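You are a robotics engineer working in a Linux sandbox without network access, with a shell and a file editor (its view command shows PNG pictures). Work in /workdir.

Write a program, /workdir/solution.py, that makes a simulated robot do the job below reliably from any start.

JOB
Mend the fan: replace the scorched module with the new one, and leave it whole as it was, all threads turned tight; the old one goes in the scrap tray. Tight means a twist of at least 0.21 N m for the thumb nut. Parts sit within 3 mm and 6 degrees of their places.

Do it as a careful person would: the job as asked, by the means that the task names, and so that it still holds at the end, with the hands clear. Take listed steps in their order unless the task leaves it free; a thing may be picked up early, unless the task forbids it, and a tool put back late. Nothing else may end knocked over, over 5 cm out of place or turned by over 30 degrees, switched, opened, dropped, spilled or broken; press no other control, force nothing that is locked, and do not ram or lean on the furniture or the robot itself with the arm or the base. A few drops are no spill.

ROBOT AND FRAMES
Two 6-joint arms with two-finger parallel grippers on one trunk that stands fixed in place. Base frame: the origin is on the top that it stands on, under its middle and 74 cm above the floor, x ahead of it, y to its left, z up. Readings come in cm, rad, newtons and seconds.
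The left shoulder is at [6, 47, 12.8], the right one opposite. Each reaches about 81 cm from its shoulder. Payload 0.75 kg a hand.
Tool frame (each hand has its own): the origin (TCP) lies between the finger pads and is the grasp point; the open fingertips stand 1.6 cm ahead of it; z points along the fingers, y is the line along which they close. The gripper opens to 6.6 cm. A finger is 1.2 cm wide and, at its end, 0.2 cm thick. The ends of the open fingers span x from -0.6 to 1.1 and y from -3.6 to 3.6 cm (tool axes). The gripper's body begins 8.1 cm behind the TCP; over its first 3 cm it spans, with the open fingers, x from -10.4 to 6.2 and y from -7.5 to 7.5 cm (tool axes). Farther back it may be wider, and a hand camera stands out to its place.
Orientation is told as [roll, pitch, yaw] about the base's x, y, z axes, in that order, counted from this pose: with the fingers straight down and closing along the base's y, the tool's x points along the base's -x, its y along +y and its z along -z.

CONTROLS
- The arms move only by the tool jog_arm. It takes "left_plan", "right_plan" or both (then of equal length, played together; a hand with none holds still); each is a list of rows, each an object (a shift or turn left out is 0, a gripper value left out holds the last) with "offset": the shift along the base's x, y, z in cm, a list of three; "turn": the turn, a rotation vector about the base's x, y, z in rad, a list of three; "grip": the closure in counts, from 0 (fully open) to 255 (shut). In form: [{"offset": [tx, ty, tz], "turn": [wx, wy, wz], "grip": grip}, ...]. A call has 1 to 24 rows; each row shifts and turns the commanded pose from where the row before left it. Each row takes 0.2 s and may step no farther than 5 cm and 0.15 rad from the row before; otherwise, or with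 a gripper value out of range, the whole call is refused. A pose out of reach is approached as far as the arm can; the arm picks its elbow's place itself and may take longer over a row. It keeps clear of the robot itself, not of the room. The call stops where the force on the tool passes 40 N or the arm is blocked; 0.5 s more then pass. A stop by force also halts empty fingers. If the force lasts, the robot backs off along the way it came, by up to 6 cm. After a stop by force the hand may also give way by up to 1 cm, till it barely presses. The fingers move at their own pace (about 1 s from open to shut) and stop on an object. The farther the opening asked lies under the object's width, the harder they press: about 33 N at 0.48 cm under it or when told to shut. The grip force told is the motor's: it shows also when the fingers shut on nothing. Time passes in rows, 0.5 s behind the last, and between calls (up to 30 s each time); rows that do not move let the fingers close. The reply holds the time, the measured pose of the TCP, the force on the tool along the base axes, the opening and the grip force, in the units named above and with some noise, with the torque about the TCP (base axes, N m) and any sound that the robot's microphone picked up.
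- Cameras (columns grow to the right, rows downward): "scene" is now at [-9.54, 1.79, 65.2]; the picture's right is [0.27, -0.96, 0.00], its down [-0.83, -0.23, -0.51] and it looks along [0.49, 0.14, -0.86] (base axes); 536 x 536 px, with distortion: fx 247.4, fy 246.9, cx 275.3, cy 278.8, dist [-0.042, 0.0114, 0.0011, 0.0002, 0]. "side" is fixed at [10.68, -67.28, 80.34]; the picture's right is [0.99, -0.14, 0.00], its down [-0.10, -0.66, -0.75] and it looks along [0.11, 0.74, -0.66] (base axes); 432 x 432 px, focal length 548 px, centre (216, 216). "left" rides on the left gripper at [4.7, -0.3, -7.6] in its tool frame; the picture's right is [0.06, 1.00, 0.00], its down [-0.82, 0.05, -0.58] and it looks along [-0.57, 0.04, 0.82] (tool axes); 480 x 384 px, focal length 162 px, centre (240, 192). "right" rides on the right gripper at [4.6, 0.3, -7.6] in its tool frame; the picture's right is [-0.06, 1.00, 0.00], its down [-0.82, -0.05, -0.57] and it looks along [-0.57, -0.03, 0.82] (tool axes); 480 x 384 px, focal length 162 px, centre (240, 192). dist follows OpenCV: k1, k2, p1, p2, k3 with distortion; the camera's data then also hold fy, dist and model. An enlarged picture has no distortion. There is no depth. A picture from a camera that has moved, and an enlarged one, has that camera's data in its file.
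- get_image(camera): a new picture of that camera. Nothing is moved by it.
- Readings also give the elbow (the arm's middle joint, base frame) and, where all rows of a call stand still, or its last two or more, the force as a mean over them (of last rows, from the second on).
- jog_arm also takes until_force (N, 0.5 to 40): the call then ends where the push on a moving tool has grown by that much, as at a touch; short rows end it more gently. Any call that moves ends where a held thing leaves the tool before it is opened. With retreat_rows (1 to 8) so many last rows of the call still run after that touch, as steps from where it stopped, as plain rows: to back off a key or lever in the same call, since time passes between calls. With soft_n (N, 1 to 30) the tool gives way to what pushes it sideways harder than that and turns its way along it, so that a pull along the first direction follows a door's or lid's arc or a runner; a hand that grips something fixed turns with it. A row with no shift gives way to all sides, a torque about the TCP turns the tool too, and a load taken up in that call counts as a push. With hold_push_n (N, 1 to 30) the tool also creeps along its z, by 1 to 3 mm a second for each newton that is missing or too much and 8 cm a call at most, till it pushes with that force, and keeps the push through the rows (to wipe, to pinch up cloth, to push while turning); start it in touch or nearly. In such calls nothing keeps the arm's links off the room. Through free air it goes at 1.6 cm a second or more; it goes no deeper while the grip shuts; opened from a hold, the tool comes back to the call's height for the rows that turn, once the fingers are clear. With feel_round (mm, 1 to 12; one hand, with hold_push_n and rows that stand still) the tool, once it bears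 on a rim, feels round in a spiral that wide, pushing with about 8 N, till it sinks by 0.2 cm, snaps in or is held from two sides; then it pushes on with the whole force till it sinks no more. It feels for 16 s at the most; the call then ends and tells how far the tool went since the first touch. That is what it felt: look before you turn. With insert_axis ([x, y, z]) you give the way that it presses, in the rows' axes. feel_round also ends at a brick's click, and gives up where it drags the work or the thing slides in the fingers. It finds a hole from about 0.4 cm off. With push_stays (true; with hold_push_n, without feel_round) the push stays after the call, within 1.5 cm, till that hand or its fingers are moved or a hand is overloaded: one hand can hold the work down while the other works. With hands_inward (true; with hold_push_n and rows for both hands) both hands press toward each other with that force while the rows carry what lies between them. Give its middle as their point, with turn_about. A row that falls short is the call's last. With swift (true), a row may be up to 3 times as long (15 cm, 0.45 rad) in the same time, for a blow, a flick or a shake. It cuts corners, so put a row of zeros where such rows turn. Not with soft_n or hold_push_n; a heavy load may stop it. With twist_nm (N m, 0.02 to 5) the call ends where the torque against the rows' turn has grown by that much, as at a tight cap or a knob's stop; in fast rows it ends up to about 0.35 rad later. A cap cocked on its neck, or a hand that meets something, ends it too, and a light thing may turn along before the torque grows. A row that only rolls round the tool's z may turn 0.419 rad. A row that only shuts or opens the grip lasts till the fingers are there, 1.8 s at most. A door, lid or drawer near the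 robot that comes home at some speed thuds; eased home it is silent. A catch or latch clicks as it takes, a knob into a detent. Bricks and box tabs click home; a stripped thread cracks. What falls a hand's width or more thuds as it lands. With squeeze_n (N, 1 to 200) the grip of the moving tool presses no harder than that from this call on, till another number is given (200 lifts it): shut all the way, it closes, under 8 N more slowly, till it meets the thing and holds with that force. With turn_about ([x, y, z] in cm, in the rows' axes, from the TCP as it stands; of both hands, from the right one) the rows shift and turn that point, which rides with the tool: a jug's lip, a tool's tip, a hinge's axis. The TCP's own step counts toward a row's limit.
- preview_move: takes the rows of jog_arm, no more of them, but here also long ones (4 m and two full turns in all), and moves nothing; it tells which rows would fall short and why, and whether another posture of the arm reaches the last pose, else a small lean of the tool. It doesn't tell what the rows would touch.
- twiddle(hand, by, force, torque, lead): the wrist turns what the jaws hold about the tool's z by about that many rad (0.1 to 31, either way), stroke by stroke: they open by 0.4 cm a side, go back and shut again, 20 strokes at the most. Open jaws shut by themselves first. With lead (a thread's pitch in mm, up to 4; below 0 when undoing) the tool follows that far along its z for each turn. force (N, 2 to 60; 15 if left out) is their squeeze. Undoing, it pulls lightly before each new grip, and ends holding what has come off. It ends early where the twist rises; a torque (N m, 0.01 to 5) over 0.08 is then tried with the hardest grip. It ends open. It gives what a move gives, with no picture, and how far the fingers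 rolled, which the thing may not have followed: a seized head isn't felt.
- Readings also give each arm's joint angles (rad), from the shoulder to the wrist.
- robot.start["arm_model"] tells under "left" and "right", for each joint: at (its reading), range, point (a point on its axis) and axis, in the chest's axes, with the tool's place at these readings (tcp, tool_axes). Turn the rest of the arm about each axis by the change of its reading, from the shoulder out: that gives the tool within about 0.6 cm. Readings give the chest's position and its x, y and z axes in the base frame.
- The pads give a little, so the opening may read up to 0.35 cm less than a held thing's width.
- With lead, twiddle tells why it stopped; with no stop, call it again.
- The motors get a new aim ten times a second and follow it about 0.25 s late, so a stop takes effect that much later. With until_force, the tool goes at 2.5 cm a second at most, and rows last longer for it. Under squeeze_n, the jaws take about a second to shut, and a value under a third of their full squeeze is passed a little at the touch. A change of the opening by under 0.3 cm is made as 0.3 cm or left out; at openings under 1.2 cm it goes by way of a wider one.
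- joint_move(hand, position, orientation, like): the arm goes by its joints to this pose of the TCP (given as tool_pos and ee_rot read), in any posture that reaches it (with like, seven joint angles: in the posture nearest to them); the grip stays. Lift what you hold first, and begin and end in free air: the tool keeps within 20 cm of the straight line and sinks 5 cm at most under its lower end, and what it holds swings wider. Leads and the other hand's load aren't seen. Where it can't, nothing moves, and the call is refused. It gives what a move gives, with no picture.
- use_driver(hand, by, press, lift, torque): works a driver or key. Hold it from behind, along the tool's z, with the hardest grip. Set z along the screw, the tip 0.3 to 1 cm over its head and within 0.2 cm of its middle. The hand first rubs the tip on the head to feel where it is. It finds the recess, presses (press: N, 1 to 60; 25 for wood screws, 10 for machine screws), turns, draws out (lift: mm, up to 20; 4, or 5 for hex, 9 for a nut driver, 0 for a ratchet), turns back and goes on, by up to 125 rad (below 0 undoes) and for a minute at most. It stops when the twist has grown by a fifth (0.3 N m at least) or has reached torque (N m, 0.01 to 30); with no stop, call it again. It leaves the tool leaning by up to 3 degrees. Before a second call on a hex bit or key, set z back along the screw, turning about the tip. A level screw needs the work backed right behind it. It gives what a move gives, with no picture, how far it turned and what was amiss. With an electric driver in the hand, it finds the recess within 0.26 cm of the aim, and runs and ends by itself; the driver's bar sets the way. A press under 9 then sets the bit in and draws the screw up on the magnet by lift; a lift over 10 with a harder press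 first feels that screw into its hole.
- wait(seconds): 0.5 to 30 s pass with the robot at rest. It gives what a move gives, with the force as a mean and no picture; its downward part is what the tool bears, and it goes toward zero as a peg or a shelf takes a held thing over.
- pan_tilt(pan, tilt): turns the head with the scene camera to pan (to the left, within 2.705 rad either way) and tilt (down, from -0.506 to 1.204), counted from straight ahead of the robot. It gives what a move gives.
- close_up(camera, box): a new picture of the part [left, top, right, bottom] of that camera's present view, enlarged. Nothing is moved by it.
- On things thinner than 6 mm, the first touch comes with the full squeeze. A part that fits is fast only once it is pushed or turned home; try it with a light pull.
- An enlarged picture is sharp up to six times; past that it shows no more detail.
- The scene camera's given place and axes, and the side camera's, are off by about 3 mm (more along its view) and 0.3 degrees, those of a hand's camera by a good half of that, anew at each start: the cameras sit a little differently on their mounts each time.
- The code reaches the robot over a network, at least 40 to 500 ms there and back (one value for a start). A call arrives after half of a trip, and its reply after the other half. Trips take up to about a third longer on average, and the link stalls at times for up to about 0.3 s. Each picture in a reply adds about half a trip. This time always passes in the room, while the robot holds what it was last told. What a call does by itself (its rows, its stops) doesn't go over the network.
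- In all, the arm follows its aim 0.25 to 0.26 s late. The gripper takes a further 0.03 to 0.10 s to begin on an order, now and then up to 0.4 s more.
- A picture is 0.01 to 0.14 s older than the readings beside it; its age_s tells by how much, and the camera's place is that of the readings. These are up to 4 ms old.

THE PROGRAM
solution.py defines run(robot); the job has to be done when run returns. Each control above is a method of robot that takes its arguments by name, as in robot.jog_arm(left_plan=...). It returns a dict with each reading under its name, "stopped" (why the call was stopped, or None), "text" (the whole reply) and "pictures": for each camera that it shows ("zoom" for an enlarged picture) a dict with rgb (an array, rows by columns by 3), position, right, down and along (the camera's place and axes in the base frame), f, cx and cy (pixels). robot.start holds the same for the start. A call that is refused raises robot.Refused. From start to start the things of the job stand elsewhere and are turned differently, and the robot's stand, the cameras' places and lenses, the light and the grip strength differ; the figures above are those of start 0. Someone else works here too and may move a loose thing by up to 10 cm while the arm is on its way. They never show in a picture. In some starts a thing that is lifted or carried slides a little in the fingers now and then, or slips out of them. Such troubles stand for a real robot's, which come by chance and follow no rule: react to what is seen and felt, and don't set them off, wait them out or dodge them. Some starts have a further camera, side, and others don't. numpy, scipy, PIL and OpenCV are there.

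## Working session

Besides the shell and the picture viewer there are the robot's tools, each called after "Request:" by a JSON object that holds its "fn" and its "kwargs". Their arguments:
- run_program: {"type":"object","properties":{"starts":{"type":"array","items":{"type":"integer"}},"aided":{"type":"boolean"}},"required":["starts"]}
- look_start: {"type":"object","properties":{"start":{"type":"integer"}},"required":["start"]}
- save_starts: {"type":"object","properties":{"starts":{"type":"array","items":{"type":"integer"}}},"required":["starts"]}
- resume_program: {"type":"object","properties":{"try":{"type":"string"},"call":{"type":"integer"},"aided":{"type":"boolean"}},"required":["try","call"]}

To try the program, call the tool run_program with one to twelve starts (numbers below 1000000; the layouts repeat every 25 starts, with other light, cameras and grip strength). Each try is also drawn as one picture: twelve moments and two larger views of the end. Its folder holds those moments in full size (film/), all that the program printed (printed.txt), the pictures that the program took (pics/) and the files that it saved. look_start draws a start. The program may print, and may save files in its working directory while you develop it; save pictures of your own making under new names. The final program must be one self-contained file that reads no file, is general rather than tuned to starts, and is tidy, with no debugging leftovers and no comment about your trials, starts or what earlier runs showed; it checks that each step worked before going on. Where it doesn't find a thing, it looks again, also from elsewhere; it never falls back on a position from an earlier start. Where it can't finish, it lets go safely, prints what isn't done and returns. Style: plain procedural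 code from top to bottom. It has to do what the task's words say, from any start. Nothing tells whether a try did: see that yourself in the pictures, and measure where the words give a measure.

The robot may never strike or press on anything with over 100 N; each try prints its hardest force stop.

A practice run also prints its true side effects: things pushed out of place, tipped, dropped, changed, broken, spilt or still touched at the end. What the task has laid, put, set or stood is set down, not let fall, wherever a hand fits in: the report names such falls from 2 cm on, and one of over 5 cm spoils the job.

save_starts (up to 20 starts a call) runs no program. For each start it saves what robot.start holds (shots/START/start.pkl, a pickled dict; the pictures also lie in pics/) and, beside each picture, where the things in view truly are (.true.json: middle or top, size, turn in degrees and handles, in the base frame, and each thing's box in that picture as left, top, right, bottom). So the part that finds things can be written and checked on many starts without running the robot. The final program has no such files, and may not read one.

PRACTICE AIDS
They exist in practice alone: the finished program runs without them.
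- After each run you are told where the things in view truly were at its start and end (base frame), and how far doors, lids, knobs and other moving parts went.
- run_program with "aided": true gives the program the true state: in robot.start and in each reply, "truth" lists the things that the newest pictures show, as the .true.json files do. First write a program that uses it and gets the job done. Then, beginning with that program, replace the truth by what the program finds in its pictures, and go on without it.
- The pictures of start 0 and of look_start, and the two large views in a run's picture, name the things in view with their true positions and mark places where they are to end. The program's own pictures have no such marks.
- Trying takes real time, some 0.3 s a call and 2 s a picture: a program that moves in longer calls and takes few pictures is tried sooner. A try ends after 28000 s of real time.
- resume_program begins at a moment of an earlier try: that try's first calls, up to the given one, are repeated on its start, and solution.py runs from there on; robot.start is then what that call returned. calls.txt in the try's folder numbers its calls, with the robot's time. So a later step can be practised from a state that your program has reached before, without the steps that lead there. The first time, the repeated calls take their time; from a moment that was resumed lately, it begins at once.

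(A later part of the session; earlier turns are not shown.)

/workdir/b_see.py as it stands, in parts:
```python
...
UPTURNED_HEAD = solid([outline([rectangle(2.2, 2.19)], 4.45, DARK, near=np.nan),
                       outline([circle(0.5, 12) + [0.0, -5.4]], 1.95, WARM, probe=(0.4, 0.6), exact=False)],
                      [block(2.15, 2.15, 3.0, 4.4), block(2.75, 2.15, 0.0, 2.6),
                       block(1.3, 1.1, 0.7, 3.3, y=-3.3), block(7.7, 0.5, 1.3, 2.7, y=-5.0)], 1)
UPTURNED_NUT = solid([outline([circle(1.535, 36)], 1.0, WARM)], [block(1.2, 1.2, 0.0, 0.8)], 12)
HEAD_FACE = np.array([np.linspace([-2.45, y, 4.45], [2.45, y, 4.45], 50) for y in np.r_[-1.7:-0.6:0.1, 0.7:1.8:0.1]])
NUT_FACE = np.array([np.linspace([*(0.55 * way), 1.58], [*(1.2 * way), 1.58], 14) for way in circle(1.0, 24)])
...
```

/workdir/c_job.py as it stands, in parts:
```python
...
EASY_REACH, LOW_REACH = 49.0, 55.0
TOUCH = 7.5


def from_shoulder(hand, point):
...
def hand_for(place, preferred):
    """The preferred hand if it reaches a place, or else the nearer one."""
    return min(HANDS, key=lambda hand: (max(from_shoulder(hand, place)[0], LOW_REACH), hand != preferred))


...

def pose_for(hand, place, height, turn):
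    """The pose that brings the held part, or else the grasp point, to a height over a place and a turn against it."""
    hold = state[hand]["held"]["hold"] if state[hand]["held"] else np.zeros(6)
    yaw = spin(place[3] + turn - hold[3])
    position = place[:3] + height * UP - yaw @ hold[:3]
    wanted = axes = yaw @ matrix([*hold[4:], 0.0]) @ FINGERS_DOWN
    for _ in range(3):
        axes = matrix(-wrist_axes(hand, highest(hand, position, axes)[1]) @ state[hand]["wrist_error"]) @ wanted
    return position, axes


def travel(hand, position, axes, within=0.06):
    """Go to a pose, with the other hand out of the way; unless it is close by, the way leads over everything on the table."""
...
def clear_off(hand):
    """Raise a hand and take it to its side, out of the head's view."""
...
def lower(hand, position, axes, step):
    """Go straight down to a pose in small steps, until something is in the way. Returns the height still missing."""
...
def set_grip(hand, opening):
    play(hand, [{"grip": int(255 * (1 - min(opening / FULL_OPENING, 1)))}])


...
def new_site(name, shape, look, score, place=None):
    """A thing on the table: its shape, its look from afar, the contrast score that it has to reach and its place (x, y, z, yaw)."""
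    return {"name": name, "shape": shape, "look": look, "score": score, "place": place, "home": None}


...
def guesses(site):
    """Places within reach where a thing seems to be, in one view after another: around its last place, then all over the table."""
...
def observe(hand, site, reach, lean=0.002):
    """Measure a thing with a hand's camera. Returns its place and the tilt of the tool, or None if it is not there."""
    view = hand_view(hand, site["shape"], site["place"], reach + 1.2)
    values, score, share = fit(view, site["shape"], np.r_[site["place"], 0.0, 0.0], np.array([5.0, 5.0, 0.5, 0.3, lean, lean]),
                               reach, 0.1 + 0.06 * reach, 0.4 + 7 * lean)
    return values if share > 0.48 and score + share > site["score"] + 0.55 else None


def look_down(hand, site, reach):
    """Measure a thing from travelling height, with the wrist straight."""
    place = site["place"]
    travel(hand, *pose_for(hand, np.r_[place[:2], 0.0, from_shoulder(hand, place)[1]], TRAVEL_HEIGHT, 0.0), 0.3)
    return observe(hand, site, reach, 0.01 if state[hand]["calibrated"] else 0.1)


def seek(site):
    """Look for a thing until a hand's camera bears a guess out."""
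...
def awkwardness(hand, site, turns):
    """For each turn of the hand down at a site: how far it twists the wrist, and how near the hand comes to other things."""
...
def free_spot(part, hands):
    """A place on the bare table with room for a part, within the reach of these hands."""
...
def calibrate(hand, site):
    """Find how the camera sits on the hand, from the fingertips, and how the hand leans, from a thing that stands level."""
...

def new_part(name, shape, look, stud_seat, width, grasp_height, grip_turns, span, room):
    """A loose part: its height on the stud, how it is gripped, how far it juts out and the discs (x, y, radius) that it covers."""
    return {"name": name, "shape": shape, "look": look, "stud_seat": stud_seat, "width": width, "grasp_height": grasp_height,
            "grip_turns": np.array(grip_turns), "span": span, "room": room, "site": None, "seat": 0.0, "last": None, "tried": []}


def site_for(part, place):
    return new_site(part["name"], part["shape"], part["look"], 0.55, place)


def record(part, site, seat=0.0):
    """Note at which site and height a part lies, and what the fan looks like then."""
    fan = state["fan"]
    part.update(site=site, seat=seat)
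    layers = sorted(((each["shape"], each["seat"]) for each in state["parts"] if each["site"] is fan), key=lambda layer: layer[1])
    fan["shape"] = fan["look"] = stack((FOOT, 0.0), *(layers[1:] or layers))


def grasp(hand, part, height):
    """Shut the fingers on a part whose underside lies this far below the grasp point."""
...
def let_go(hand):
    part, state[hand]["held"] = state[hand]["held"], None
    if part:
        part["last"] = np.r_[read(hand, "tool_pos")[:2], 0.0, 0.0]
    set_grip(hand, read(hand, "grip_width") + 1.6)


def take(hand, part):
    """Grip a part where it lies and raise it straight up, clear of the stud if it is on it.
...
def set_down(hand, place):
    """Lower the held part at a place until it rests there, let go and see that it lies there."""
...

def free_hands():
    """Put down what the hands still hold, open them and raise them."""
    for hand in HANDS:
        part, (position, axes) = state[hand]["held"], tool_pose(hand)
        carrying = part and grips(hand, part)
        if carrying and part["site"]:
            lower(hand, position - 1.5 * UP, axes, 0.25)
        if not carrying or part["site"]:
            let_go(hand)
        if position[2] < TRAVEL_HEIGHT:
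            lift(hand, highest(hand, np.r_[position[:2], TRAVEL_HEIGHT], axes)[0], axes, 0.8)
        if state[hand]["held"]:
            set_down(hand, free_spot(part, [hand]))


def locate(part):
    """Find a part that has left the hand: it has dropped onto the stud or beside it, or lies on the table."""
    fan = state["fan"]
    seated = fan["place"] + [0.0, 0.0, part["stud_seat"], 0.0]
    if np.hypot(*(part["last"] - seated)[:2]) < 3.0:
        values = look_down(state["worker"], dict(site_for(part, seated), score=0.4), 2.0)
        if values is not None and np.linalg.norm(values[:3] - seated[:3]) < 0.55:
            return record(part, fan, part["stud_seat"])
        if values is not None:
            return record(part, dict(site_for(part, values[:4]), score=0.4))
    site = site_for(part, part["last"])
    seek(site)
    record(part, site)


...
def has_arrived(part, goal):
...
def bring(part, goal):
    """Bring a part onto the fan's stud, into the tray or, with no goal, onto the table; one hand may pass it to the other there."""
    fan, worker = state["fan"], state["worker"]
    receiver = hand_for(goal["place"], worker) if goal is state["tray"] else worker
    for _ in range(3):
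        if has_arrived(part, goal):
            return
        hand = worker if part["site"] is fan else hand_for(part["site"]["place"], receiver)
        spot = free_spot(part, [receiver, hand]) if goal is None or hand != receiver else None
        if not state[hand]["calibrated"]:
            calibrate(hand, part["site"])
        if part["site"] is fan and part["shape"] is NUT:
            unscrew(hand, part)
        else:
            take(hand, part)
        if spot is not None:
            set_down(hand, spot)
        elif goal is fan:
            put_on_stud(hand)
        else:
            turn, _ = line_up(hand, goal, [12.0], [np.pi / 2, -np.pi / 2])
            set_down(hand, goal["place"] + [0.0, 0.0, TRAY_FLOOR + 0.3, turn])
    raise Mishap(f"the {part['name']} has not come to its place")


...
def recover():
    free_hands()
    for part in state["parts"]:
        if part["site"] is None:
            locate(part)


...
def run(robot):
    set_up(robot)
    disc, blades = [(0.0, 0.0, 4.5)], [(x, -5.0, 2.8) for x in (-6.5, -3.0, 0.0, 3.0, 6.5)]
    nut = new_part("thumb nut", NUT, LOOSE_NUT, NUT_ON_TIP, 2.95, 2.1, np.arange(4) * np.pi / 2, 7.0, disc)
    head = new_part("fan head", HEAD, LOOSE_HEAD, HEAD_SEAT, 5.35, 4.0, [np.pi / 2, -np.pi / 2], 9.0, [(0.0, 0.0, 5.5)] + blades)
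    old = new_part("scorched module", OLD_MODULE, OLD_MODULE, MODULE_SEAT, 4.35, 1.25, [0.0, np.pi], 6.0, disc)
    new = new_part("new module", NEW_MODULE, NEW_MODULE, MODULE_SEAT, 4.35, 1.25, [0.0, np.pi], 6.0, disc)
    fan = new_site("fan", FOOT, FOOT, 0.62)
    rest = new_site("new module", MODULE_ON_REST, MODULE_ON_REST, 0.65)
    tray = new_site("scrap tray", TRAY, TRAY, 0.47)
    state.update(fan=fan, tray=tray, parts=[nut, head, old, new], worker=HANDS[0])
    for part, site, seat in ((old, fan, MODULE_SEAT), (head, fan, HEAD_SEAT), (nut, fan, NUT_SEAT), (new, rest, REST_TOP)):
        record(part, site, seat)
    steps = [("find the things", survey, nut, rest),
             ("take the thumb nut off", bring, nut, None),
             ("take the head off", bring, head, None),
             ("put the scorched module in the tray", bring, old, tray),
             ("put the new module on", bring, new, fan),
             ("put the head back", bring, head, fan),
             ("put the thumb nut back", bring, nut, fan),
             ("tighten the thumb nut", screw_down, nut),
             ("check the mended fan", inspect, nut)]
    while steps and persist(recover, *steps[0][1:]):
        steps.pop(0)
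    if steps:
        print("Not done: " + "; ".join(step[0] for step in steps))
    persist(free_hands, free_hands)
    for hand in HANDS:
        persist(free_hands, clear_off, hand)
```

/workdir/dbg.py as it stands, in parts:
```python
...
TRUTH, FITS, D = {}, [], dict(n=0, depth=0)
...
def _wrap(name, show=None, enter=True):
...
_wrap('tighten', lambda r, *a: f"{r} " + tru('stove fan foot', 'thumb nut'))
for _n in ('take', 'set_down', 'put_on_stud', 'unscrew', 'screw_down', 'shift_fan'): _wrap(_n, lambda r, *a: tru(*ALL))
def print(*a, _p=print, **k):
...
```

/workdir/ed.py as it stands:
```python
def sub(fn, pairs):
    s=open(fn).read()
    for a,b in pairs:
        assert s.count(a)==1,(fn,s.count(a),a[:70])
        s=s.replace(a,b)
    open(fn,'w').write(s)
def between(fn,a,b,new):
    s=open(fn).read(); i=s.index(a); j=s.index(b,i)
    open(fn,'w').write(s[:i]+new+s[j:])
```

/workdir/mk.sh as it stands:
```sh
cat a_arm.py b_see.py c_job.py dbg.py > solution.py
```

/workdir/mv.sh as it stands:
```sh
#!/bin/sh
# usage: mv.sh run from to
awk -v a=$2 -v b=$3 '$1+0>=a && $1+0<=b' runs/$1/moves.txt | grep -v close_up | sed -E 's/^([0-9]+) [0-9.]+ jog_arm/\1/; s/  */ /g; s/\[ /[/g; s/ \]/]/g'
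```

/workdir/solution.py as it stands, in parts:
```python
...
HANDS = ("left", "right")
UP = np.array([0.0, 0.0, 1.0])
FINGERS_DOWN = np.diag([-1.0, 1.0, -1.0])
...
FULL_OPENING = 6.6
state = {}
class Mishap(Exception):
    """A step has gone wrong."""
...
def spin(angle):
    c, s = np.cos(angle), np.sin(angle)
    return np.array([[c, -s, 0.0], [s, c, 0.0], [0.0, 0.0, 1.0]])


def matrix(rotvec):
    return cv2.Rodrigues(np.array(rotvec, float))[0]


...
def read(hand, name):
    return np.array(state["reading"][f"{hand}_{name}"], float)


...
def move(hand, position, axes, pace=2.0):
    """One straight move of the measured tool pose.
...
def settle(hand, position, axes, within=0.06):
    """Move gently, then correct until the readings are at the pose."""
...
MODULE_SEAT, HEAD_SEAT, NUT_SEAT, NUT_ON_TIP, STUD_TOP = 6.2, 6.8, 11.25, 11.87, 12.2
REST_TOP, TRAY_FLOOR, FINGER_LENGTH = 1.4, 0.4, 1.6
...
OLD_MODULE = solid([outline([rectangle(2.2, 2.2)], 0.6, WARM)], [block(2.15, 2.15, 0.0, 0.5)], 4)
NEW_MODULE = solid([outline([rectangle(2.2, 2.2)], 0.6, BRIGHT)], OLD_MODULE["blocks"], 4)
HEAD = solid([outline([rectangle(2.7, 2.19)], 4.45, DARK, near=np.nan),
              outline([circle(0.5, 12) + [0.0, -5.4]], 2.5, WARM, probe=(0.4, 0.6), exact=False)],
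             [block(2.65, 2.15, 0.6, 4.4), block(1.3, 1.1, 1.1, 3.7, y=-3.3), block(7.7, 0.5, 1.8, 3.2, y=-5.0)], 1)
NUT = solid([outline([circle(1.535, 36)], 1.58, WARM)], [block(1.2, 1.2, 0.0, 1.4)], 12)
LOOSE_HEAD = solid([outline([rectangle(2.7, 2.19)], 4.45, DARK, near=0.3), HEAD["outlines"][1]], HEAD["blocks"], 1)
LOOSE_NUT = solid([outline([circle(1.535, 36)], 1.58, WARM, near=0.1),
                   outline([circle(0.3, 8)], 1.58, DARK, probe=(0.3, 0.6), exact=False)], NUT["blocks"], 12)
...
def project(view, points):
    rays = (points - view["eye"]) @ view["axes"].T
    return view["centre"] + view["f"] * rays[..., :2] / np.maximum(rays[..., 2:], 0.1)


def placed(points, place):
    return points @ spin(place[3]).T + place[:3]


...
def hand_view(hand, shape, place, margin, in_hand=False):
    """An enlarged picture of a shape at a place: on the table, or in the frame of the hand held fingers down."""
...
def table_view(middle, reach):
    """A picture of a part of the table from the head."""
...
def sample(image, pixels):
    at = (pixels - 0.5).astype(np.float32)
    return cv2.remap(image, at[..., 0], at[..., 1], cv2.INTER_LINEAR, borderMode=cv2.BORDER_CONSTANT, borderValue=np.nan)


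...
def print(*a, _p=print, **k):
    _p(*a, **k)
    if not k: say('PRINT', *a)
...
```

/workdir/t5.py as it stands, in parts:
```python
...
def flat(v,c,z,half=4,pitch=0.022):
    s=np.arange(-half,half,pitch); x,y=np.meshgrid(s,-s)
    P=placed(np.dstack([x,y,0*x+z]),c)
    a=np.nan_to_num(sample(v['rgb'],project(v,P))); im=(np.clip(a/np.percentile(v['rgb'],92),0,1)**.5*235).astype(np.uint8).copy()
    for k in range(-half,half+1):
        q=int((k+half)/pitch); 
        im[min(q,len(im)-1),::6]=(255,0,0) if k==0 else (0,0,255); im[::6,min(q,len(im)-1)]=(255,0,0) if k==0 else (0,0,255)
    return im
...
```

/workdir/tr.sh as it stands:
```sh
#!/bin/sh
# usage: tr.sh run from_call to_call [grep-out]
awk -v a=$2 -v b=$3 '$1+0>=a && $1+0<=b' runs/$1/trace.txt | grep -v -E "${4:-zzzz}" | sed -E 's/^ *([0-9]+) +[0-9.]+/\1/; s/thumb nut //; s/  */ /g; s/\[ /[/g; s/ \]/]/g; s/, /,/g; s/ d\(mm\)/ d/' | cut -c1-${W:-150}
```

View /workdir/v/m.png

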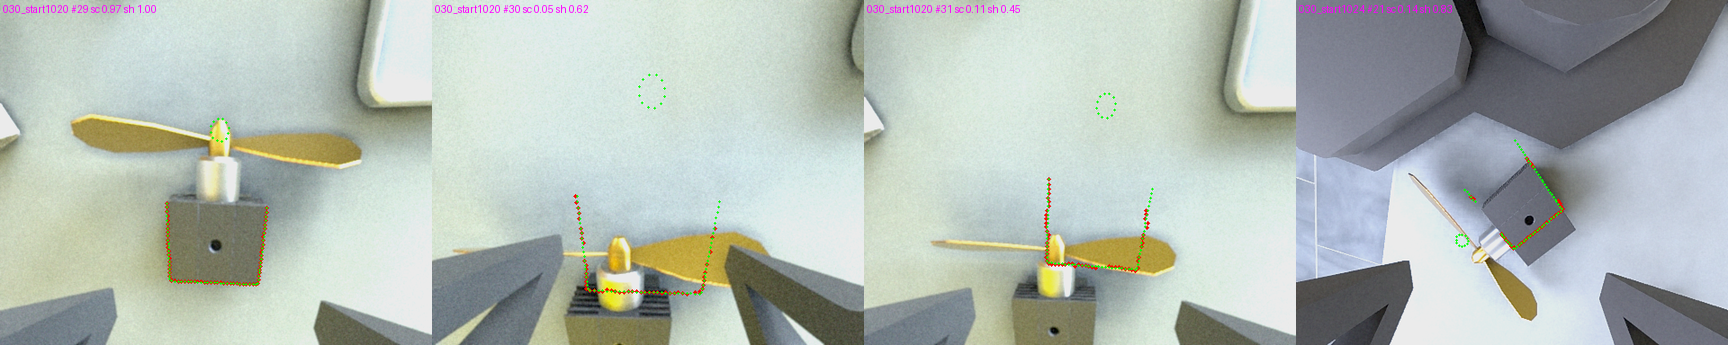

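```bash
cd /workdir && python - <<'E'
from ed import *
sub('c_job.py',[
('''def pose_for(hand, place, height, turn):
    """The pose that brings the held part, or else the grasp point, to a height over a place and a turn against it."""''',
'''def pose_for(hand, place, height, turn, lean=0.0):
    """The pose that brings the held part, or else the grasp point, to a height over a place and a turn against it."""'''),
('''yaw @ matrix([*hold[4:], 0.0]) @ FINGERS_DOWN''','''yaw @ matrix([hold[4], hold[5] + lean, 0.0]) @ FINGERS_DOWN'''),
('''    return values if share > 0.48 and score + share > site["score"] + 0.55 else None''',
 '''    return values if share > 0.48 and score + min(share, 0.75) > site["score"] + 0.55 else None'''),
('''def new_part(name, shape, look, stud_seat, width, grasp_height, grip_turns, span, room):
    """A loose part: its height on the stud, how it is gripped, how far it juts out and the discs (x, y, radius) that it covers."""
    return {"name": name, "shape": shape, "look": look, "stud_seat": stud_seat, "width": width, "grasp_height": grasp_height,
            "grip_turns": np.array(grip_turns), "span": span, "room": room, "site": None, "seat": 0.0, "last": None, "tried": []}
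''','''def new_part(name, look, stud_seat, grip_turns, span, room, upright, upturned=None):
    """A loose part: its height on the stud, how far it juts out, the discs (x, y, radius) that it covers and the ways it can lie."""
    return dict(upright, name=name, look=look, stud_seat=stud_seat, grip_turns=np.array(grip_turns), span=span, room=room,
                ways=[way for way in (upright, upturned) if way], site=None, seat=0.0, last=None, tried=[])
'''),
('''def free_hands():''','''def pointing_at(hand, aim, back, lean):
    """The pose in which the hand leans toward its own x axis and points at a place from so far back."""
    return pose_for(hand, aim + back * np.r_[spin(aim[3]) @ [np.sin(lean), 0.0, np.cos(lean)], 0.0], 0.0, 0.0, lean)


def stand_on_edge(hand, part, site, yaw):
    """Grip an upturned part at a slant and roll the hand by half a turn, which leaves its underside facing the arm."""
    middle, back = part["middle"], part["depth"]
    set_grip(hand, part["width"] + 1.8)
    for extra in (8.0, 3.0):
        travel(hand, *pointing_at(hand, np.r_[site["place"][:3] + middle * UP, yaw], back + extra, SLANT_IN), 0.15)
        values = observe(hand, site, 2.0, 0.02)
        if values is None:
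            raise Mishap(f"the {part['name']} is not where it was put")
        site["place"] = values[:4]
    aim = np.r_[site["place"][:3] + middle * UP, yaw]
    position, axes = pointing_at(hand, aim, back, SLANT_IN)
    settle(hand, position + 0.5 * UP, axes)
    lower(hand, position, axes, 0.2)
    grasp(hand, part, 0.0)
    move(hand, position + 9.0 * UP, axes, 1.0)
    position, axes = pointing_at(hand, aim + [0.0, 0.0, 0.0, np.pi], back, SLANT_OUT)
    move(hand, position + 9.0 * UP, axes)
    settle(hand, position + 3.0 * UP, axes, 0.15)
    lower(hand, position - 1.0 * UP, axes, 0.2)
    let_go(hand)
    move(hand, read(hand, "tool_pos") - 7.0 * axes[:, 2], axes, 0.8)


def tip_over(hand, part, place):
    """Nudge a part that stands on edge along the x axis of its place, rising with it, until it lies flat."""
    way, height = np.r_[spin(place[3])[:, 0], 0.0], part["nudge_height"] + FINGER_LENGTH
    set_grip(hand, part["nudge_opening"])
    travel(hand, *pose_for(hand, place - 3.5 * way, height - 0.8, np.pi), 0.2)
    move(hand, *pose_for(hand, place + 4.5 * way, height + 1.2, np.pi), 0.4)


def turn_upright(hand, part):
    """Carry an upturned part to where the hand has room to lean, and turn it over there in two quarter turns."""
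    strip = [(-x * np.cos(0.3), -x * np.sin(0.3), 4.0) for x in (5.0, 9.0, 13.0, 16.0)]
    spot = free_spot(dict(part, room=[(0.0, 0.0, 5.0)] + strip), [hand])
    take(hand, part)
    set_down(hand, spot + [0.0, 0.0, 0.0, 0.3 - np.pi / 2])
    site = part["site"]
    place = site["place"] - [0.0, 0.0, 0.0, np.pi / 2]
    part.update(part["ways"][0], site=None, last=place)
    stand_on_edge(hand, part, site, place[3])
    tip_over(hand, part, place)
    locate(part)


def free_hands():'''),
('''    site = site_for(part, part["last"])
    seek(site)
    record(part, site)
''','''    for place in guesses(site_for(part, part["last"])):
        hand = hand_for(place, state["worker"])
        for way in part["ways"]:
            part.update(way)
            values = look_down(hand, dict(site_for(part, place), score=0.92), 3.0)
            if values is not None and (way is not part["ways"][0] or shows_top(hand, part, values[:4])):
                return record(part, site_for(part, values[:4]))
'''),
('''def locate(part):
    """Find a part that has left the hand: it has dropped onto the stud or beside it, or lies on the table."""
    fan = state["fan"]
''','''def shows_top(hand, part, place):
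    """Whether a part lies right way up: its top is smooth where its underside has a step."""
    if "face" not in part:
        return True
    view = hand_view(hand, part["shape"], place, 1.2)
    return np.ptp(sample(view["grey"], project(view, placed(part["face"], place))).mean(axis=0)) < part["smooth"]


def locate(part):
    """Find a part that has left the hand: it has dropped onto the stud or beside it, or lies on the table, either way up."""
    fan = state["fan"]
    part.update(part["ways"][0])
'''),
('''        spot = free_spot(part, [receiver, hand]) if goal is None or hand != receiver else None
        if not state[hand]["calibrated"]:
            calibrate(hand, part["site"])
''','''        if not state[hand]["calibrated"]:
            calibrate(hand, part["site"])
        if part["shape"] is not part["ways"][0]["shape"]:
            turn_upright(hand, part)
            continue
        spot = free_spot(part, [receiver, hand]) if goal is None or hand != receiver else None
'''),
('''    for _ in range(3):
        if has_arrived(part, goal):''','''    for _ in range(5):
        if has_arrived(part, goal):'''),
('''TOUCH = 7.5
''','''TOUCH = 7.5
SLANT_IN, SLANT_OUT = 0.72, -0.8
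'''),
])
between('c_job.py','''    nut = new_part("thumb nut"''','''    fan = new_site("fan"''','''    nut = new_part("thumb nut", LOOSE_NUT, NUT_ON_TIP, np.arange(4) * np.pi / 2, 7.0, disc,
                   {"shape": NUT, "width": 2.95, "grasp_height": 2.1}, {"shape": UPTURNED_NUT, "grasp_height": 1.75})
    nut.update(face=NUT_FACE, smooth=0.12, middle=0.55, depth=1.3, nudge_height=2.1, nudge_opening=0.0)
    head = new_part("fan head", LOOSE_HEAD, HEAD_SEAT, [np.pi / 2, -np.pi / 2], 9.0, [(0.0, 0.0, 5.5)] + blades,
                    {"shape": HEAD, "width": 5.35, "grasp_height": 4.0}, {"shape": UPTURNED_HEAD, "width": 4.35, "grasp_height": 4.75})
    head.update(face=HEAD_FACE, smooth=0.3, middle=2.3, depth=0.6, nudge_height=6.0, nudge_opening=FULL_OPENING)
    old, new = (new_part(name, shape, MODULE_SEAT, [0.0, np.pi], 6.0, disc, {"shape": shape, "width": 4.35, "grasp_height": 1.25})
                for name, shape in (("scorched module", OLD_MODULE), ("new module", NEW_MODULE)))
''')
sub('dbg.py',[("for _n in ('take', ","_wrap('shows_top', lambda r, *a: r, False)\nfor _n in ('stand_on_edge', 'tip_over', 'locate', 'take', "),
("""/{TRUTH[n].get('yaw')}\"""","""/{TRUTH[n].get('yaw')}{'T%d' % TRUTH[n]['tilt'] if TRUTH[n].get('tilt', 0) > 3 else ''}\"""")])
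E
cat > exp_res.py <<'E'

NAMES = {'thumb nut': 'thumb nut', 'fan head': 'stove fan head', 'scorched module': 'scorched module', 'new module': 'new module'}
_persist = persist
def persist(remedy, step, *a):
    if step is not survey: raise KeyboardInterrupt
    for h in HANDS: clear_off(h)
    table_view(np.array([20., 25, 0]), 45)
    lost = []
    for part in state['parts'][:2]:
        t = TRUTH[NAMES[part['name']]]
        if t['centre'][2] < 6:
            record(part, None); part['last'] = np.r_[np.array(t['centre'][:2]) + [3, -2], 0, 0]; lost.append(part)
    step(*a)
    def work():
        for part in lost:
            for k in range(2):
                if part['shape'] is not part['ways'][0]['shape']: turn_upright(hand_for(part['site']['place'], state['worker']), part)
    recover()
    _persist(recover, work)
    for h in HANDS: clear_off(h)
    raise KeyboardInterrupt
_run2 = _run
def _run(robot):
    try: _run2(robot)
    except KeyboardInterrupt: pass
E
sh mk.sh; cat exp_res.py >> solution.py; python -c "import ast;ast.parse(open('solution.py').read())"; tail -3 runs/030_start1020/calls.txt; sed -n 230,237p runs/028_start1006/calls.txt
```

```text
473 666.7 s close_up
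474 667.6 s jog_arm
475 671.6 s jog_arm
230 282.3 s jog_arm
231 285.9 s jog_arm
232 287.0 s pan_tilt
233 287.0 s get_image
234 287.1 s close_up
235 291.1 s jog_arm
236 295.9 s jog_arm
237 296.8 s jog_arm
```

Request:
{"fn": "resume_program", "kwargs": {"try": "028_start1006", "call": 234, "aided": true}}

```text
start 1006: the program ran to its end; ended at 1502 s after 767 calls; force stops 0; side effects: none; picture: runs/031_start1006/film.png
truly, at the start (base frame, cm): stove fan foot middle [28.4, 11.3, 6.1], turned -118.0 degrees; new module middle [14.3, 11.0, 1.7], turned -147.0 degrees; stove fan head middle [26.9, 12.1, 9.0], turned -118.0 degrees; thumb nut middle [28.4, 11.3, 12.0], turned -118.0 degrees; scorched module middle [28.4, 11.3, 6.5], turned -118.0 degrees; scrap top [29.9, 35.4, 0.4], turned -106.0 degrees; scrap tray middle [29.9, 35.4, 1.1], turned -106.0 degrees; left curio cabinet left door middle [50.7, -62.7, 26.0], turned to 0.0 degrees (shut 0.0, open 100.0); green swivel arm middle [49.1, 42.1, 1.2], turned -45.0 degrees; blue swivel arm middle [55.5, 48.4, 1.2], turned -45.0 degrees; module rest middle [14.3, 11.0, 0.7], turned -147.0 degrees; stove fan leaflet middle [42.8, -0.8, 13.3], turned -136.0 degrees; tower knob middle [48.7, 61.0, 1.2], turned -135.0 degrees
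truly, at the end (base frame, cm): stove fan foot middle [28.1, 11.8, 6.1], turned -115.0 degrees; new module middle [14.3, 11.0, 1.7], turned -147.0 degrees; stove fan head middle [26.5, 12.5, 9.0], turned -116.0 degrees; thumb nut middle [-3.5, 15.4, 1.6], turned -179.0 degrees; scorched module middle [28.1, 11.7, 6.5], turned -116.0 degrees; scrap top [29.9, 35.4, 0.4], turned -106.0 degrees; left curio cabinet left door middle [50.7, -62.7, 26.0], turned to 0.0 degrees (shut 0.0, open 100.0); scrap tray middle [29.9, 35.4, 1.1], turned -106.0 degrees; green swivel arm middle [49.1, 42.1, 1.2], turned -45.0 degrees; tower knob middle [48.7, 61.0, 1.2], turned -135.0 degrees; blue swivel arm middle [55.5, 48.4, 1.2], turned -45.0 degrees; dog biscuit middle [53.7, 65.1, 0.8], turned -135.0 degrees
truly, parts that move: left curio cabinet left door turns from 0 (shut) to 100 (open) degrees: 0 at the start, 0 to 0 on the way, 0 at the end
Trouble: the left hand does not get to [-3.4 11.9  3. ]
Trouble: the thumb nut is not to be seen
Trouble: the thumb nut is not to be seen
Trouble: the thumb nut is not to be seen
Trouble: the thumb nut is not to be seen
Trouble: the thumb nut is not to be seen
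```

```bash
cd /workdir && W=190 ./tr.sh 031_start1006 30 150 'lift side' | sed 's/foot=[^ ]* //; s/head=[^ ]* //; s/new=.*//' | head -60; n=$(grep -m1 "does not get to" runs/031_start1006/trace.txt | awk '{print $1}'); ./mv.sh 031_start1006 $((n-14)) $n
```

```text
30 fit#2 3 at [28.17 11.84 0.04] d [0.45 1.05 1.49] dyaw -0.2 tilt [0.44 0.03] sc 0.98 sh 0.92
35 fit#3 3 at [28.18 11.82 0.01] d [0.04 -0.19 -0.28] dyaw 0.0 tilt [0.31 0.25] sc 0.92 sh 0.79
44 fit#4 3 at [28.2 11.83 -0.07] d [0.26 0.1 -0.82] dyaw 0.0 tilt [-0.16 0.04] sc 0.96 sh 1.00
44 < calibrate wrist [0.55 -0.38 -0.02] mount [0.07 -1. -2.34] [0.16 0.32 0.]
44 > recover
50 > locate thumb nut
55 search scene [12.4 16.6] 13.0
55 guess [9.23 18.1 0. 0.12] nut=[9.4,18.6,0.8]/130.0T180 
58 fit#5 1 at [9.49 18.81 -0.02] d [2.63 7.06 -0.21] dyaw -2.3 tilt [-0. 0.01] sc 1.00 sh 1.00
59 < shows_top False
60 fit#6 1 at [9.51 18.71 -0.04] d [2.87 6.13 -0.41] dyaw -0.0 tilt [-0.01 0.02] sc 1.00 sh 1.00
60 < locate nut=[9.4,18.6,0.8]/130.0T180 
60 < recover nut=[9.4,18.6,0.8]/130.0T180 
65 < free_spot [-3.4 15.41 0. -1.86]
65 > take thumb nut
74 fit#7 1 at [9.54 18.71 -0.03] d [0.25 -0.01 0.08] dyaw 0.0 tilt [0. 0.01] sc 1.00 sh 1.00
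76 fit#8 1 at [9.55 18.71 0.03] d [0.09 -0.05 0.62] dyaw 0.0 tilt [0. 0.01] sc 1.00 sh 1.00
81 fit#9 1 at [9.57 18.72 0.02] d [0.24 0.08 -0.1] dyaw 0.0 tilt [0.02 0.] sc 1.00 sh 1.00
82 < lower left 0.05 side [-0.3 -1.15] tcp [9.54 18.6 1.82] F [-0.3 -2.7 5.] Tz 0.06
83 < grasp w 2.93 tcp [9.54 18.64 1.74] F [0.5 -2.5 6.4] Tz 0.01 nut=[9.4,18.6,0.8]/130.0T180
87 < take nut=[9.4,18.7,2.6]/129.0T180 
87 > set_down
92 fit#10 1 at [-0.06 0.01 -1.66] d [-0.65 0.09 1.44] dyaw 0.0 tilt [0. -0.28] sc 1.00 sh 0.90
98 < lower left -0.05 side [-1.02 0.7] tcp [-3.57 15.49 2.61] F [-0.5 -1.6 3.4] Tz -0.09
103 < lower left 1.55 side [-0.42 -0.9] tcp [-3.51 15.33 1.71] F [-0.7 1.2 4.7] Tz -0.04
108 fit#11 1 at [-3.46 15.3 -0.02] d [-0.56 -1.12 -0.75] dyaw 0.0 tilt [-0. 0.] sc 1.00 sh 1.00
108 < lies_at True
108 < set_down nut=[-3.6,15.2,0.8]/34.0T180 
108 > stand_on_edge thumb nut
114 fit#12 1 at [-3.48 15.27 -0.05] d [-0.74 -1.37 -1.01] dyaw -3.5 tilt [-0.08 0.17] sc 1.00 sh 1.00
121 fit#13 1 at [-3.48 15.3 -0.08] d [-0.07 0.31 -0.34] dyaw 0.0 tilt [-0.07 0.16] sc 1.00 sh 1.00
124 < lower left 0.09 side [0.84 2.18] tcp [-3.41 16.38 1.54] F [1.4 1.4 1.2] Tz 0.04
125 < grasp w 2.93 tcp [-3.59 16.39 1.52] F [-0.8 0.1 0.7] Tz -0.01 nut=[-3.7,15.2,0.8]/33.0T180
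144 < lower left 2.22 side [-0.25 -0.77] tcp [-3.52 16.16 2.59] F [-0.7 3.2 0.8] Tz 0.17
146 < stand_on_edge nut=[-3.5,15.4,1.6]/-179.0T90 
146 > tip_over thumb nut
149 SHORT ["left hand out of reach,approached as far as the arm can: row 23 (row 23: the arm would meet the robot's body; short by 0.5 cm and 0.035 rad)"]
150 SHORT ["left hand out of reach,approached as far as the arm can: row 1 (row 1: the arm would meet the robot's body; short by 0.7 cm and 0.0 rad)"]
147 1 d [0 0 0] p [-4.71 21.87 7.62] q6 1.824 F [-3.2 -2. 2.4] Tz 0.25 w 0.0
148 13 d [-0.72 1.03 11.08] p [-5.4 23.04 18.01] q6 0.962 F [0.6 -0.8 -6.3] Tz -0.14 w 0.0
149 23 d [1.85 -11.31 -0.47] p [-3.74 12.71 17.77] q6 0.29 F [2.6 8.9 -3.8] Tz -0.04 w 0.0
150 24 d [0.38 -0.7 -14.61] p [-3.73 12.64 17.72] q6 0.29 F [0.9 2.9 1.] Tz 0.01 w 0.0
151 1 d [0.01 -0.04 -0.59] p [-3.7 12.63 17.61] q6 0.288 F [1.7 4.9 -1.5] Tz -0.02 w 0.0
152 24 d [0.34 -0.62 -14.46] p [-3.7 12.63 17.61] q6 0.288 F [1.9 4.2 -1.8] Tz -0.02 w 0.0
153 1 d [0.01 -0.03 -0.59] p [-3.7 12.63 17.61] q6 0.288 F [2.5 5.6 -0.5] Tz 0.0 w 0.0
154 24 d [0.34 -0.62 -14.46] p [-3.7 12.63 17.61] q6 0.288 F [1.4 4.4 -0.4] Tz -0.05 w 0.0
155 1 d [0.01 -0.03 -0.59] p [-3.7 12.63 17.61] q6 0.288 F [1.2 4.4 -0.6] Tz 0.01 w 0.0
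156 24 d [0.34 -0.62 -14.46] p [-3.7 12.63 17.61] q6 0.288 F [1.6 3.9 -0.4] Tz -0.01 w 0.0
157 1 d [0.01 -0.03 -0.59] p [-3.7 12.63 17.61] q6 0.288 F [0.5 4.4 -1.1] Tz -0.01 w 0.0
158 24 d [0.34 -0.62 -14.46] p [-3.7 12.63 17.61] q6 0.288 F [1.5 5.2 -0.7] Tz -0.03 w 0.0
159 1 d [0.01 -0.03 -0.59] p [-3.7 12.63 17.61] q6 0.288 F [1.3 3.7 -0.4] Tz 0.0 w 0.0
160 24 d [0.34 -0.62 -14.46] p [-3.7 12.63 17.61] q6 0.288 F [1.4 4.3 -1.1] Tz 0.03 w 0.0
161 1 d [0.01 -0.03 -0.59] p [-3.7 12.63 17.61] q6 0.288 F [1.8 3.8 0.2] Tz 0.0 w 0.0
```

```bash
cd /workdir && python - <<'E'
from ed import *
sub('c_job.py',[
('''    set_grip(hand, part["nudge_opening"])
    travel(hand, *pose_for(hand, place - 3.5 * way, height - 0.8, np.pi), 0.2)
    move(hand, *pose_for(hand, place + 4.5 * way, height + 1.2, np.pi), 0.4)
''','''    turn = np.pi * np.argmin(awkwardness(hand, site_for(part, place - 3.5 * way), [0.0, np.pi]))
    set_grip(hand, part["nudge_opening"])
    travel(hand, *pose_for(hand, place - 3.5 * way, height - 0.8, turn), 0.2)
    move(hand, *pose_for(hand, place + 4.5 * way, height + 1.2, turn), 0.4)
''')])
E
sh mk.sh; cat exp_res.py >> solution.py
cat > tq.sh <<'E'
#!/bin/sh
# tq.sh RUN FROM TO grep-out part
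W=250 ./tr.sh $1 $2 $3 "$4" | python -c "
import sys,re
keep='$5'.split(',')
for l in sys.stdin:
    for k in ('foot','head','nut','new','sco'):
        if k not in keep: l=re.sub(k+r'=\S* ?','',l)
    print(l.rstrip()[:150])"
E
chmod +x tq.sh
```

```text
(no output)
```

Request:
{"fn": "resume_program", "kwargs": {"try": "028_start1006", "call": 234, "aided": true}}

```text
start 1006: the program ran to its end; ended at 1527 s after 803 calls; force stops 0; side effects: none; picture: runs/032_start1006/film.png
truly, at the start (base frame, cm): stove fan foot middle [28.4, 11.3, 6.1], turned -118.0 degrees; new module middle [14.3, 11.0, 1.7], turned -147.0 degrees; stove fan head middle [26.9, 12.1, 9.0], turned -118.0 degrees; thumb nut middle [28.4, 11.3, 12.0], turned -118.0 degrees; scorched module middle [28.4, 11.3, 6.5], turned -118.0 degrees; scrap top [29.9, 35.4, 0.4], turned -106.0 degrees; scrap tray middle [29.9, 35.4, 1.1], turned -106.0 degrees; left curio cabinet left door middle [50.7, -62.7, 26.0], turned to 0.0 degrees (shut 0.0, open 100.0); green swivel arm middle [49.1, 42.1, 1.2], turned -45.0 degrees; blue swivel arm middle [55.5, 48.4, 1.2], turned -45.0 degrees; module rest middle [14.3, 11.0, 0.7], turned -147.0 degrees; stove fan leaflet middle [42.8, -0.8, 13.3], turned -136.0 degrees; tower knob middle [48.7, 61.0, 1.2], turned -135.0 degrees
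truly, at the end (base frame, cm): stove fan foot middle [28.1, 11.8, 6.1], turned -115.0 degrees; new module middle [14.3, 11.0, 1.7], turned -147.0 degrees; stove fan head middle [26.5, 12.5, 9.0], turned -116.0 degrees; thumb nut middle [-2.9, 15.2, 1.6], turned -179.0 degrees; scorched module middle [28.1, 11.7, 6.5], turned -116.0 degrees; scrap top [29.9, 35.4, 0.4], turned -106.0 degrees; left curio cabinet left door middle [50.7, -62.7, 26.0], turned to 0.0 degrees (shut 0.0, open 100.0); scrap tray middle [29.9, 35.4, 1.1], turned -106.0 degrees; green swivel arm middle [49.1, 42.1, 1.2], turned -45.0 degrees; tower knob middle [48.7, 61.0, 1.2], turned -135.0 degrees; blue swivel arm middle [55.5, 48.4, 1.2], turned -45.0 degrees; dog biscuit middle [53.7, 65.1, 0.8], turned -135.0 degrees
truly, parts that move: left curio cabinet left door turns from 0 (shut) to 100 (open) degrees: 0 at the start, 0 to 0 on the way, 0 at the end
Trouble: the left arm cannot reach [-3.4 11.9  2.9]
Trouble: the thumb nut is not to be seen
Trouble: the thumb nut is not to be seen
Trouble: the thumb nut is not to be seen
Trouble: the thumb nut is not to be seen
Trouble: the thumb nut is not to be seen
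```

Request:
{"fn": "resume_program", "kwargs": {"try": "030_start1020", "call": 475, "aided": true}}

```text
start 1020: the program ran to its end; ended at 1499 s after 568 calls; force stops 0; side effects: sf head was dropped, not set down; picture: runs/033_start1020/film.png
truly, at the start (base frame, cm): stove fan foot middle [23.3, 12.7, 6.1], turned -107.0 degrees; new module middle [4.8, 7.8, 1.7], turned -138.0 degrees; stove fan head middle [21.7, 13.2, 9.0], turned -107.0 degrees; thumb nut middle [23.3, 12.7, 12.0], turned -107.0 degrees; scorched module middle [23.3, 12.7, 6.5], turned -107.0 degrees; scrap top [20.7, 32.3, 0.4], turned -158.0 degrees; scrap tray middle [20.7, 32.3, 1.1], turned -158.0 degrees; green swivel arm middle [49.1, 42.1, 1.2], turned -45.0 degrees; left curio cabinet left door middle [50.7, -62.7, 26.0], turned to 0.0 degrees (shut 0.0, open 100.0); blue swivel arm middle [55.5, 48.4, 1.2], turned -45.0 degrees; tower knob middle [48.7, 61.0, 1.2], turned -135.0 degrees; model car middle [55.5, -52.7, 9.0], turned 120.0 degrees; stove fan leaflet middle [27.9, -8.9, 13.3], turned -135.0 degrees; dog biscuit middle [53.7, 65.1, 0.8], turned -135.0 degrees
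truly, at the end (base frame, cm): stove fan foot middle [23.1, 12.8, 6.1], turned -107.0 degrees; new module middle [4.8, 7.8, 1.7], turned -138.0 degrees; stove fan head middle [35.7, 53.6, 4.0], turned -84.0 degrees; thumb nut middle [0.1, 18.9, 0.8], turned 9.0 degrees; scorched module middle [23.1, 12.8, 6.5], turned -107.0 degrees; scrap top [20.7, 32.3, 0.4], turned -158.0 degrees; left curio cabinet left door middle [50.7, -62.7, 26.0], turned to 0.0 degrees (shut 0.0, open 100.0); scrap tray middle [20.7, 32.3, 1.1], turned -158.0 degrees; green swivel arm middle [49.4, 42.4, 1.2], turned -45.0 degrees; model car middle [55.5, -52.7, 9.0], turned 120.0 degrees; tower knob middle [48.7, 61.0, 1.2], turned -135.0 degrees; blue swivel arm middle [55.5, 48.4, 1.2], turned -45.0 degrees; stove fan leaflet middle [27.9, -8.9, 13.3], turned -135.0 degrees; dog biscuit middle [53.7, 65.1, 0.8], turned -135.0 degrees
truly, parts that move: left curio cabinet left door turns from 0 (shut) to 100 (open) degrees: 0 at the start, 0 to 0 on the way, 0 at the end
Trouble: the left hand does not get to [ 1.1  2.4 18.5]
Trouble: the left hand does not get to [ 1.4  2.4 18.5]
Trouble: the left hand does not get to [ 1.   2.6 18.5]
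Trouble: the left hand does not get to [ 1.2  2.6 18.5]
Trouble: the left hand does not get to [ 1.1  2.4 18.5]
Trouble: the left hand does not get to [ 1.1  2.4 18.5]
```

```bash
cd /workdir; ./tq.sh 032_start1006 140 152 'lift side' nut | head; echo; ./tq.sh 033_start1020 40 260 'lift side' head | head -70
```

```text
148 < lower left 1.90 side [-0.5 -2.1] tcp [-3.51 15.89 2.25] F [1.9 2.2 7.6] Tz 0.01
150 < stand_on_edge nut=[-2.9,15.2,1.6]/-179.0T90
150 > tip_over thumb nut
151 PRINT Trouble: the left arm cannot reach [-3.4 11.9 2.9]
151 > recover

46 fit#4 2 at [23. 12.74 0.02] d [-1.08 0.33 0.54] dyaw 0.3 tilt [0.22 0.46] sc 0.97 sh 0.80
46 < calibrate wrist [0.91 0.53 -0.16] mount [-0.38 0.59 -1.24] [0.07 0.32 0.]
46 > recover
54 > locate thumb nut
59 search scene [3.1 16.9] 13.0
59 guess [0.23 19.12 0. 0.12] head=[47.0,32.9,2.2]/-72.0T179
63 fit#5 1 at [-0.09 18.79 -0.06] d [-3.1 -3.35 -0.57] dyaw 4.3 tilt [-0.03 0.03] sc 1.00 sh 1.00
64 < shows_top True
64 < locate head=[47.0,32.9,2.2]/-72.0T179
64 > locate fan head
69 search scene [50. 30.9] 13.0
69 guess fan head [45.02 31.98 0. 1.92] head=[47.0,32.9,2.2]/-72.0T179
73 fit#6 2 at [44.93 32.43 -0.33] d [-0.93 4.57 -3.29] dyaw -1.9 tilt [0.01 0.06] sc 0.91 sh 0.70
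74 < shows_top False
75 fit#7 2 at [45.03 32. -0.] d [0.06 0.24 -0.] dyaw -2.1 tilt [-0. -0.] sc 0.88 sh 0.80
75 < locate head=[47.0,32.9,2.2]/-72.0T179
75 < recover head=[47.0,32.9,2.2]/-72.0T179
80 < free_spot [38.5 56.87 0. 0.29]
80 > take fan head
87 fit#8 2 at [45.17 32.21 0.44] d [1.37 2.06 4.41] dyaw -1.7 tilt [-0.02 0.02] sc 0.74 sh 0.88
91 fit#9 2 at [45.14 32.21 0.48] d [-0.3 -0. 0.35] dyaw 2.1 tilt [-0.03 0.04] sc 0.87 sh 0.92
98 fit#10 2 at [45.12 32.25 0.33] d [-0.14 0.45 -1.46] dyaw -0.2 tilt [0. 0.] sc 0.95 sh 0.95
105 < grasp fan head w 4.38 tcp [45.1 32.17 4.95] F [1. -1.2 2.2] Tz -0.06
109 < take head=[47.1,32.9,3.9]/-72.0T179
109 > set_down
115 fit#11 2 at [0.01 -0.04 -4.62] d [0.06 -0.35 -0.01] dyaw 0.4 tilt [0. 0.04] sc 0.94 sh 1.00
121 < lower left -0.04 side [-0.41 -0.36] tcp [38.48 56.81 5.58] F [0.2 0.6 2.4] Tz 0.02
125 < lower left 1.84 side [0.79 0.24] tcp [38.6 56.87 4.96] F [1.4 0.1 4.5] Tz -0.01
130 fit#12 2 at [38.24 56.67 -0.05] d [-2.55 -2.07 -4.01] dyaw 0.4 tilt [-0. -0.] sc 0.78 sh 1.00
130 < lies_at True
130 < set_down head=[37.0,55.8,2.2]/124.0T179
130 > stand_on_edge fan head fan head
136 fit#13 2 at [37.98 56. 0.39] d [-5.19 -8.77 0.43] dyaw 0.1 tilt [0.06 0.11] sc 0.90 sh 0.92
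141 fit#14 2 at [37.97 56.01 0.08] d [-0.11 0.14 -3.14] dyaw 0.1 tilt [0.2 0.09] sc 0.99 sh 0.91
148 < lower left -0.08 side [0.21 -0.07] tcp [37.66 55.78 2.75] F [0.4 -1.5 3.4] Tz 0.2
149 < grasp fan head w 5.35 tcp [37.63 55.83 2.72] F [0.6 2.2 1.9] Tz -0.24
173 < lower left 0.71 side [1. -0.28] tcp [37.71 55.74 2.51] F [-2.5 2.1 5.] Tz -0.24
175 < stand_on_edge head=[38.8,56.6,4.0]/-55.0T90
175 > tip_over fan head
181 < tip_over head=[35.7,53.6,4.0]/-84.0T90
181 > locate fan head
186 search scene [37.71 55.74] 13.0
186 guess fan head [36.71 53.34 0. 2.33] head=[35.7,53.6,4.0]/-84.0T90
190 fit#15 2 at [32.97 53.08 -0.1] d [-37.42 -2.57 -1.02] dyaw -12.6 tilt [0.04 -0.01] sc 0.49 sh 0.53
191 fit#16 2 at [36.9 54.24 0.] d [1.87 9. 0.01] dyaw -1.1 tilt [-0. 0.] sc 0.15 sh 0.60
191 guess fan head [48.56 61.62 0. 2.26] head=[35.7,53.6,4.0]/-84.0T90
194 fit#17 2 at [48.76 59.51 0.] d [1.97 -21.04 0.02] dyaw 1.4 tilt [0.01 -0.03] sc 0.16 sh 0.43
195 fit#18 2 at [48.86 61.91 0.09] d [2.98 2.95 0.87] dyaw 0.7 tilt [-0. 0.01] sc 0.28 sh 0.87
200 search left [37.71 55.74] 13.0
200 guess fan head [36.21 53.72 0. -2.87] head=[35.7,53.6,4.0]/-84.0T90
205 fit#19 2 at [34.94 53.48 0.91] d [-12.69 -2.31 9.06] dyaw -8.7 tilt [-0.04 -0.03] sc 0.20 sh 0.52
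206 fit#20 2 at [35.49 57.39 0.01] d [-7.19 36.72 0.1] dyaw -16.8 tilt [-0.05 0.04] sc 0.61 sh 0.70
211 search scene [18. 17.] 30.0
211 guess fan head [1.03 3.68 0. 3.] head=[35.7,53.6,4.0]/-84.0T90
214 SHORT ["left hand out of reach,approached as far as the arm can: row 10 (row 10: the arm would meet the robot's body; short by 0.6 cm and 0.0 rad)
215 SHORT ["left hand out of reach,approached as far as the arm can: row 2 (row 2: the arm would meet the robot's body; short by 0.5 cm and 0.0 rad)"]
216 SHORT ["left hand out of reach,approached as far as the arm can: row 3 (row 3: the arm would meet the robot's body; short by 0.3 cm and 0.0 rad)"]
217 SHORT ["left hand out of reach,approached as far as the arm can: row 1 (row 1: the arm would meet the robot's body; short by 0.6 cm and 0.0 rad)"]
218 SHORT ["left hand out of reach,approached as far as the arm can: row 1 (row 1: the arm would meet the robot's body; short by 0.5 cm and 0.0 rad)"]
220 fit#21 2 at [0.99 4.79 0.57] d [-0.36 11.15 5.73] dyaw -3.7 tilt [-0.02 -0.01] sc 0.53 sh 0.41
221 fit#22 2 at [1.52 3.42 -0.21] d [4.95 -2.57 -2.05] dyaw -0.6 tilt [-0.01 0.] sc 0.67 sh 0.54
221 guess fan head [22.4 15.55 0. 1.49] head=[35.7,53.6,4.0]/-84.0T90
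224 fit#23 2 at [22.28 15.76 -0.] d [-1.22 2.05 -0.01] dyaw -0.7 tilt [0.01 0.01] sc 0.03 sh 0.66
225 fit#24 2 at [21.81 13.65 0.01] d [-5.91 -19. 0.06] dyaw -0.7 tilt [0.01 0.] sc 0.33 sh 0.54
225 guess fan head [5.95 6.15 0. -2.63] head=[35.7,53.6,4.0]/-84.0T90
228 fit#25 2 at [6.16 6.42 0.05] d [2.12 2.73 0.46] dyaw -1.3 tilt [-0.02 -0.01] sc 0.42 sh 0.46
229 fit#26 2 at [4.9 6.74 0.19] d [-10.51 5.87 1.94] dyaw 15.4 tilt [0.01 0.] sc 0.27 sh 0.58
234 search scene [22. -15.] 30.0
234 guess fan head [5.43 5.82 0. -2.73] head=[35.7,53.6,4.0]/-84.0T90
237 fit#27 2 at [5.11 6.8 -0.25] d [-3.12 9.72 -2.46] dyaw 23.5 tilt [-0.02 0.01] sc 0.21 sh 0.36
```

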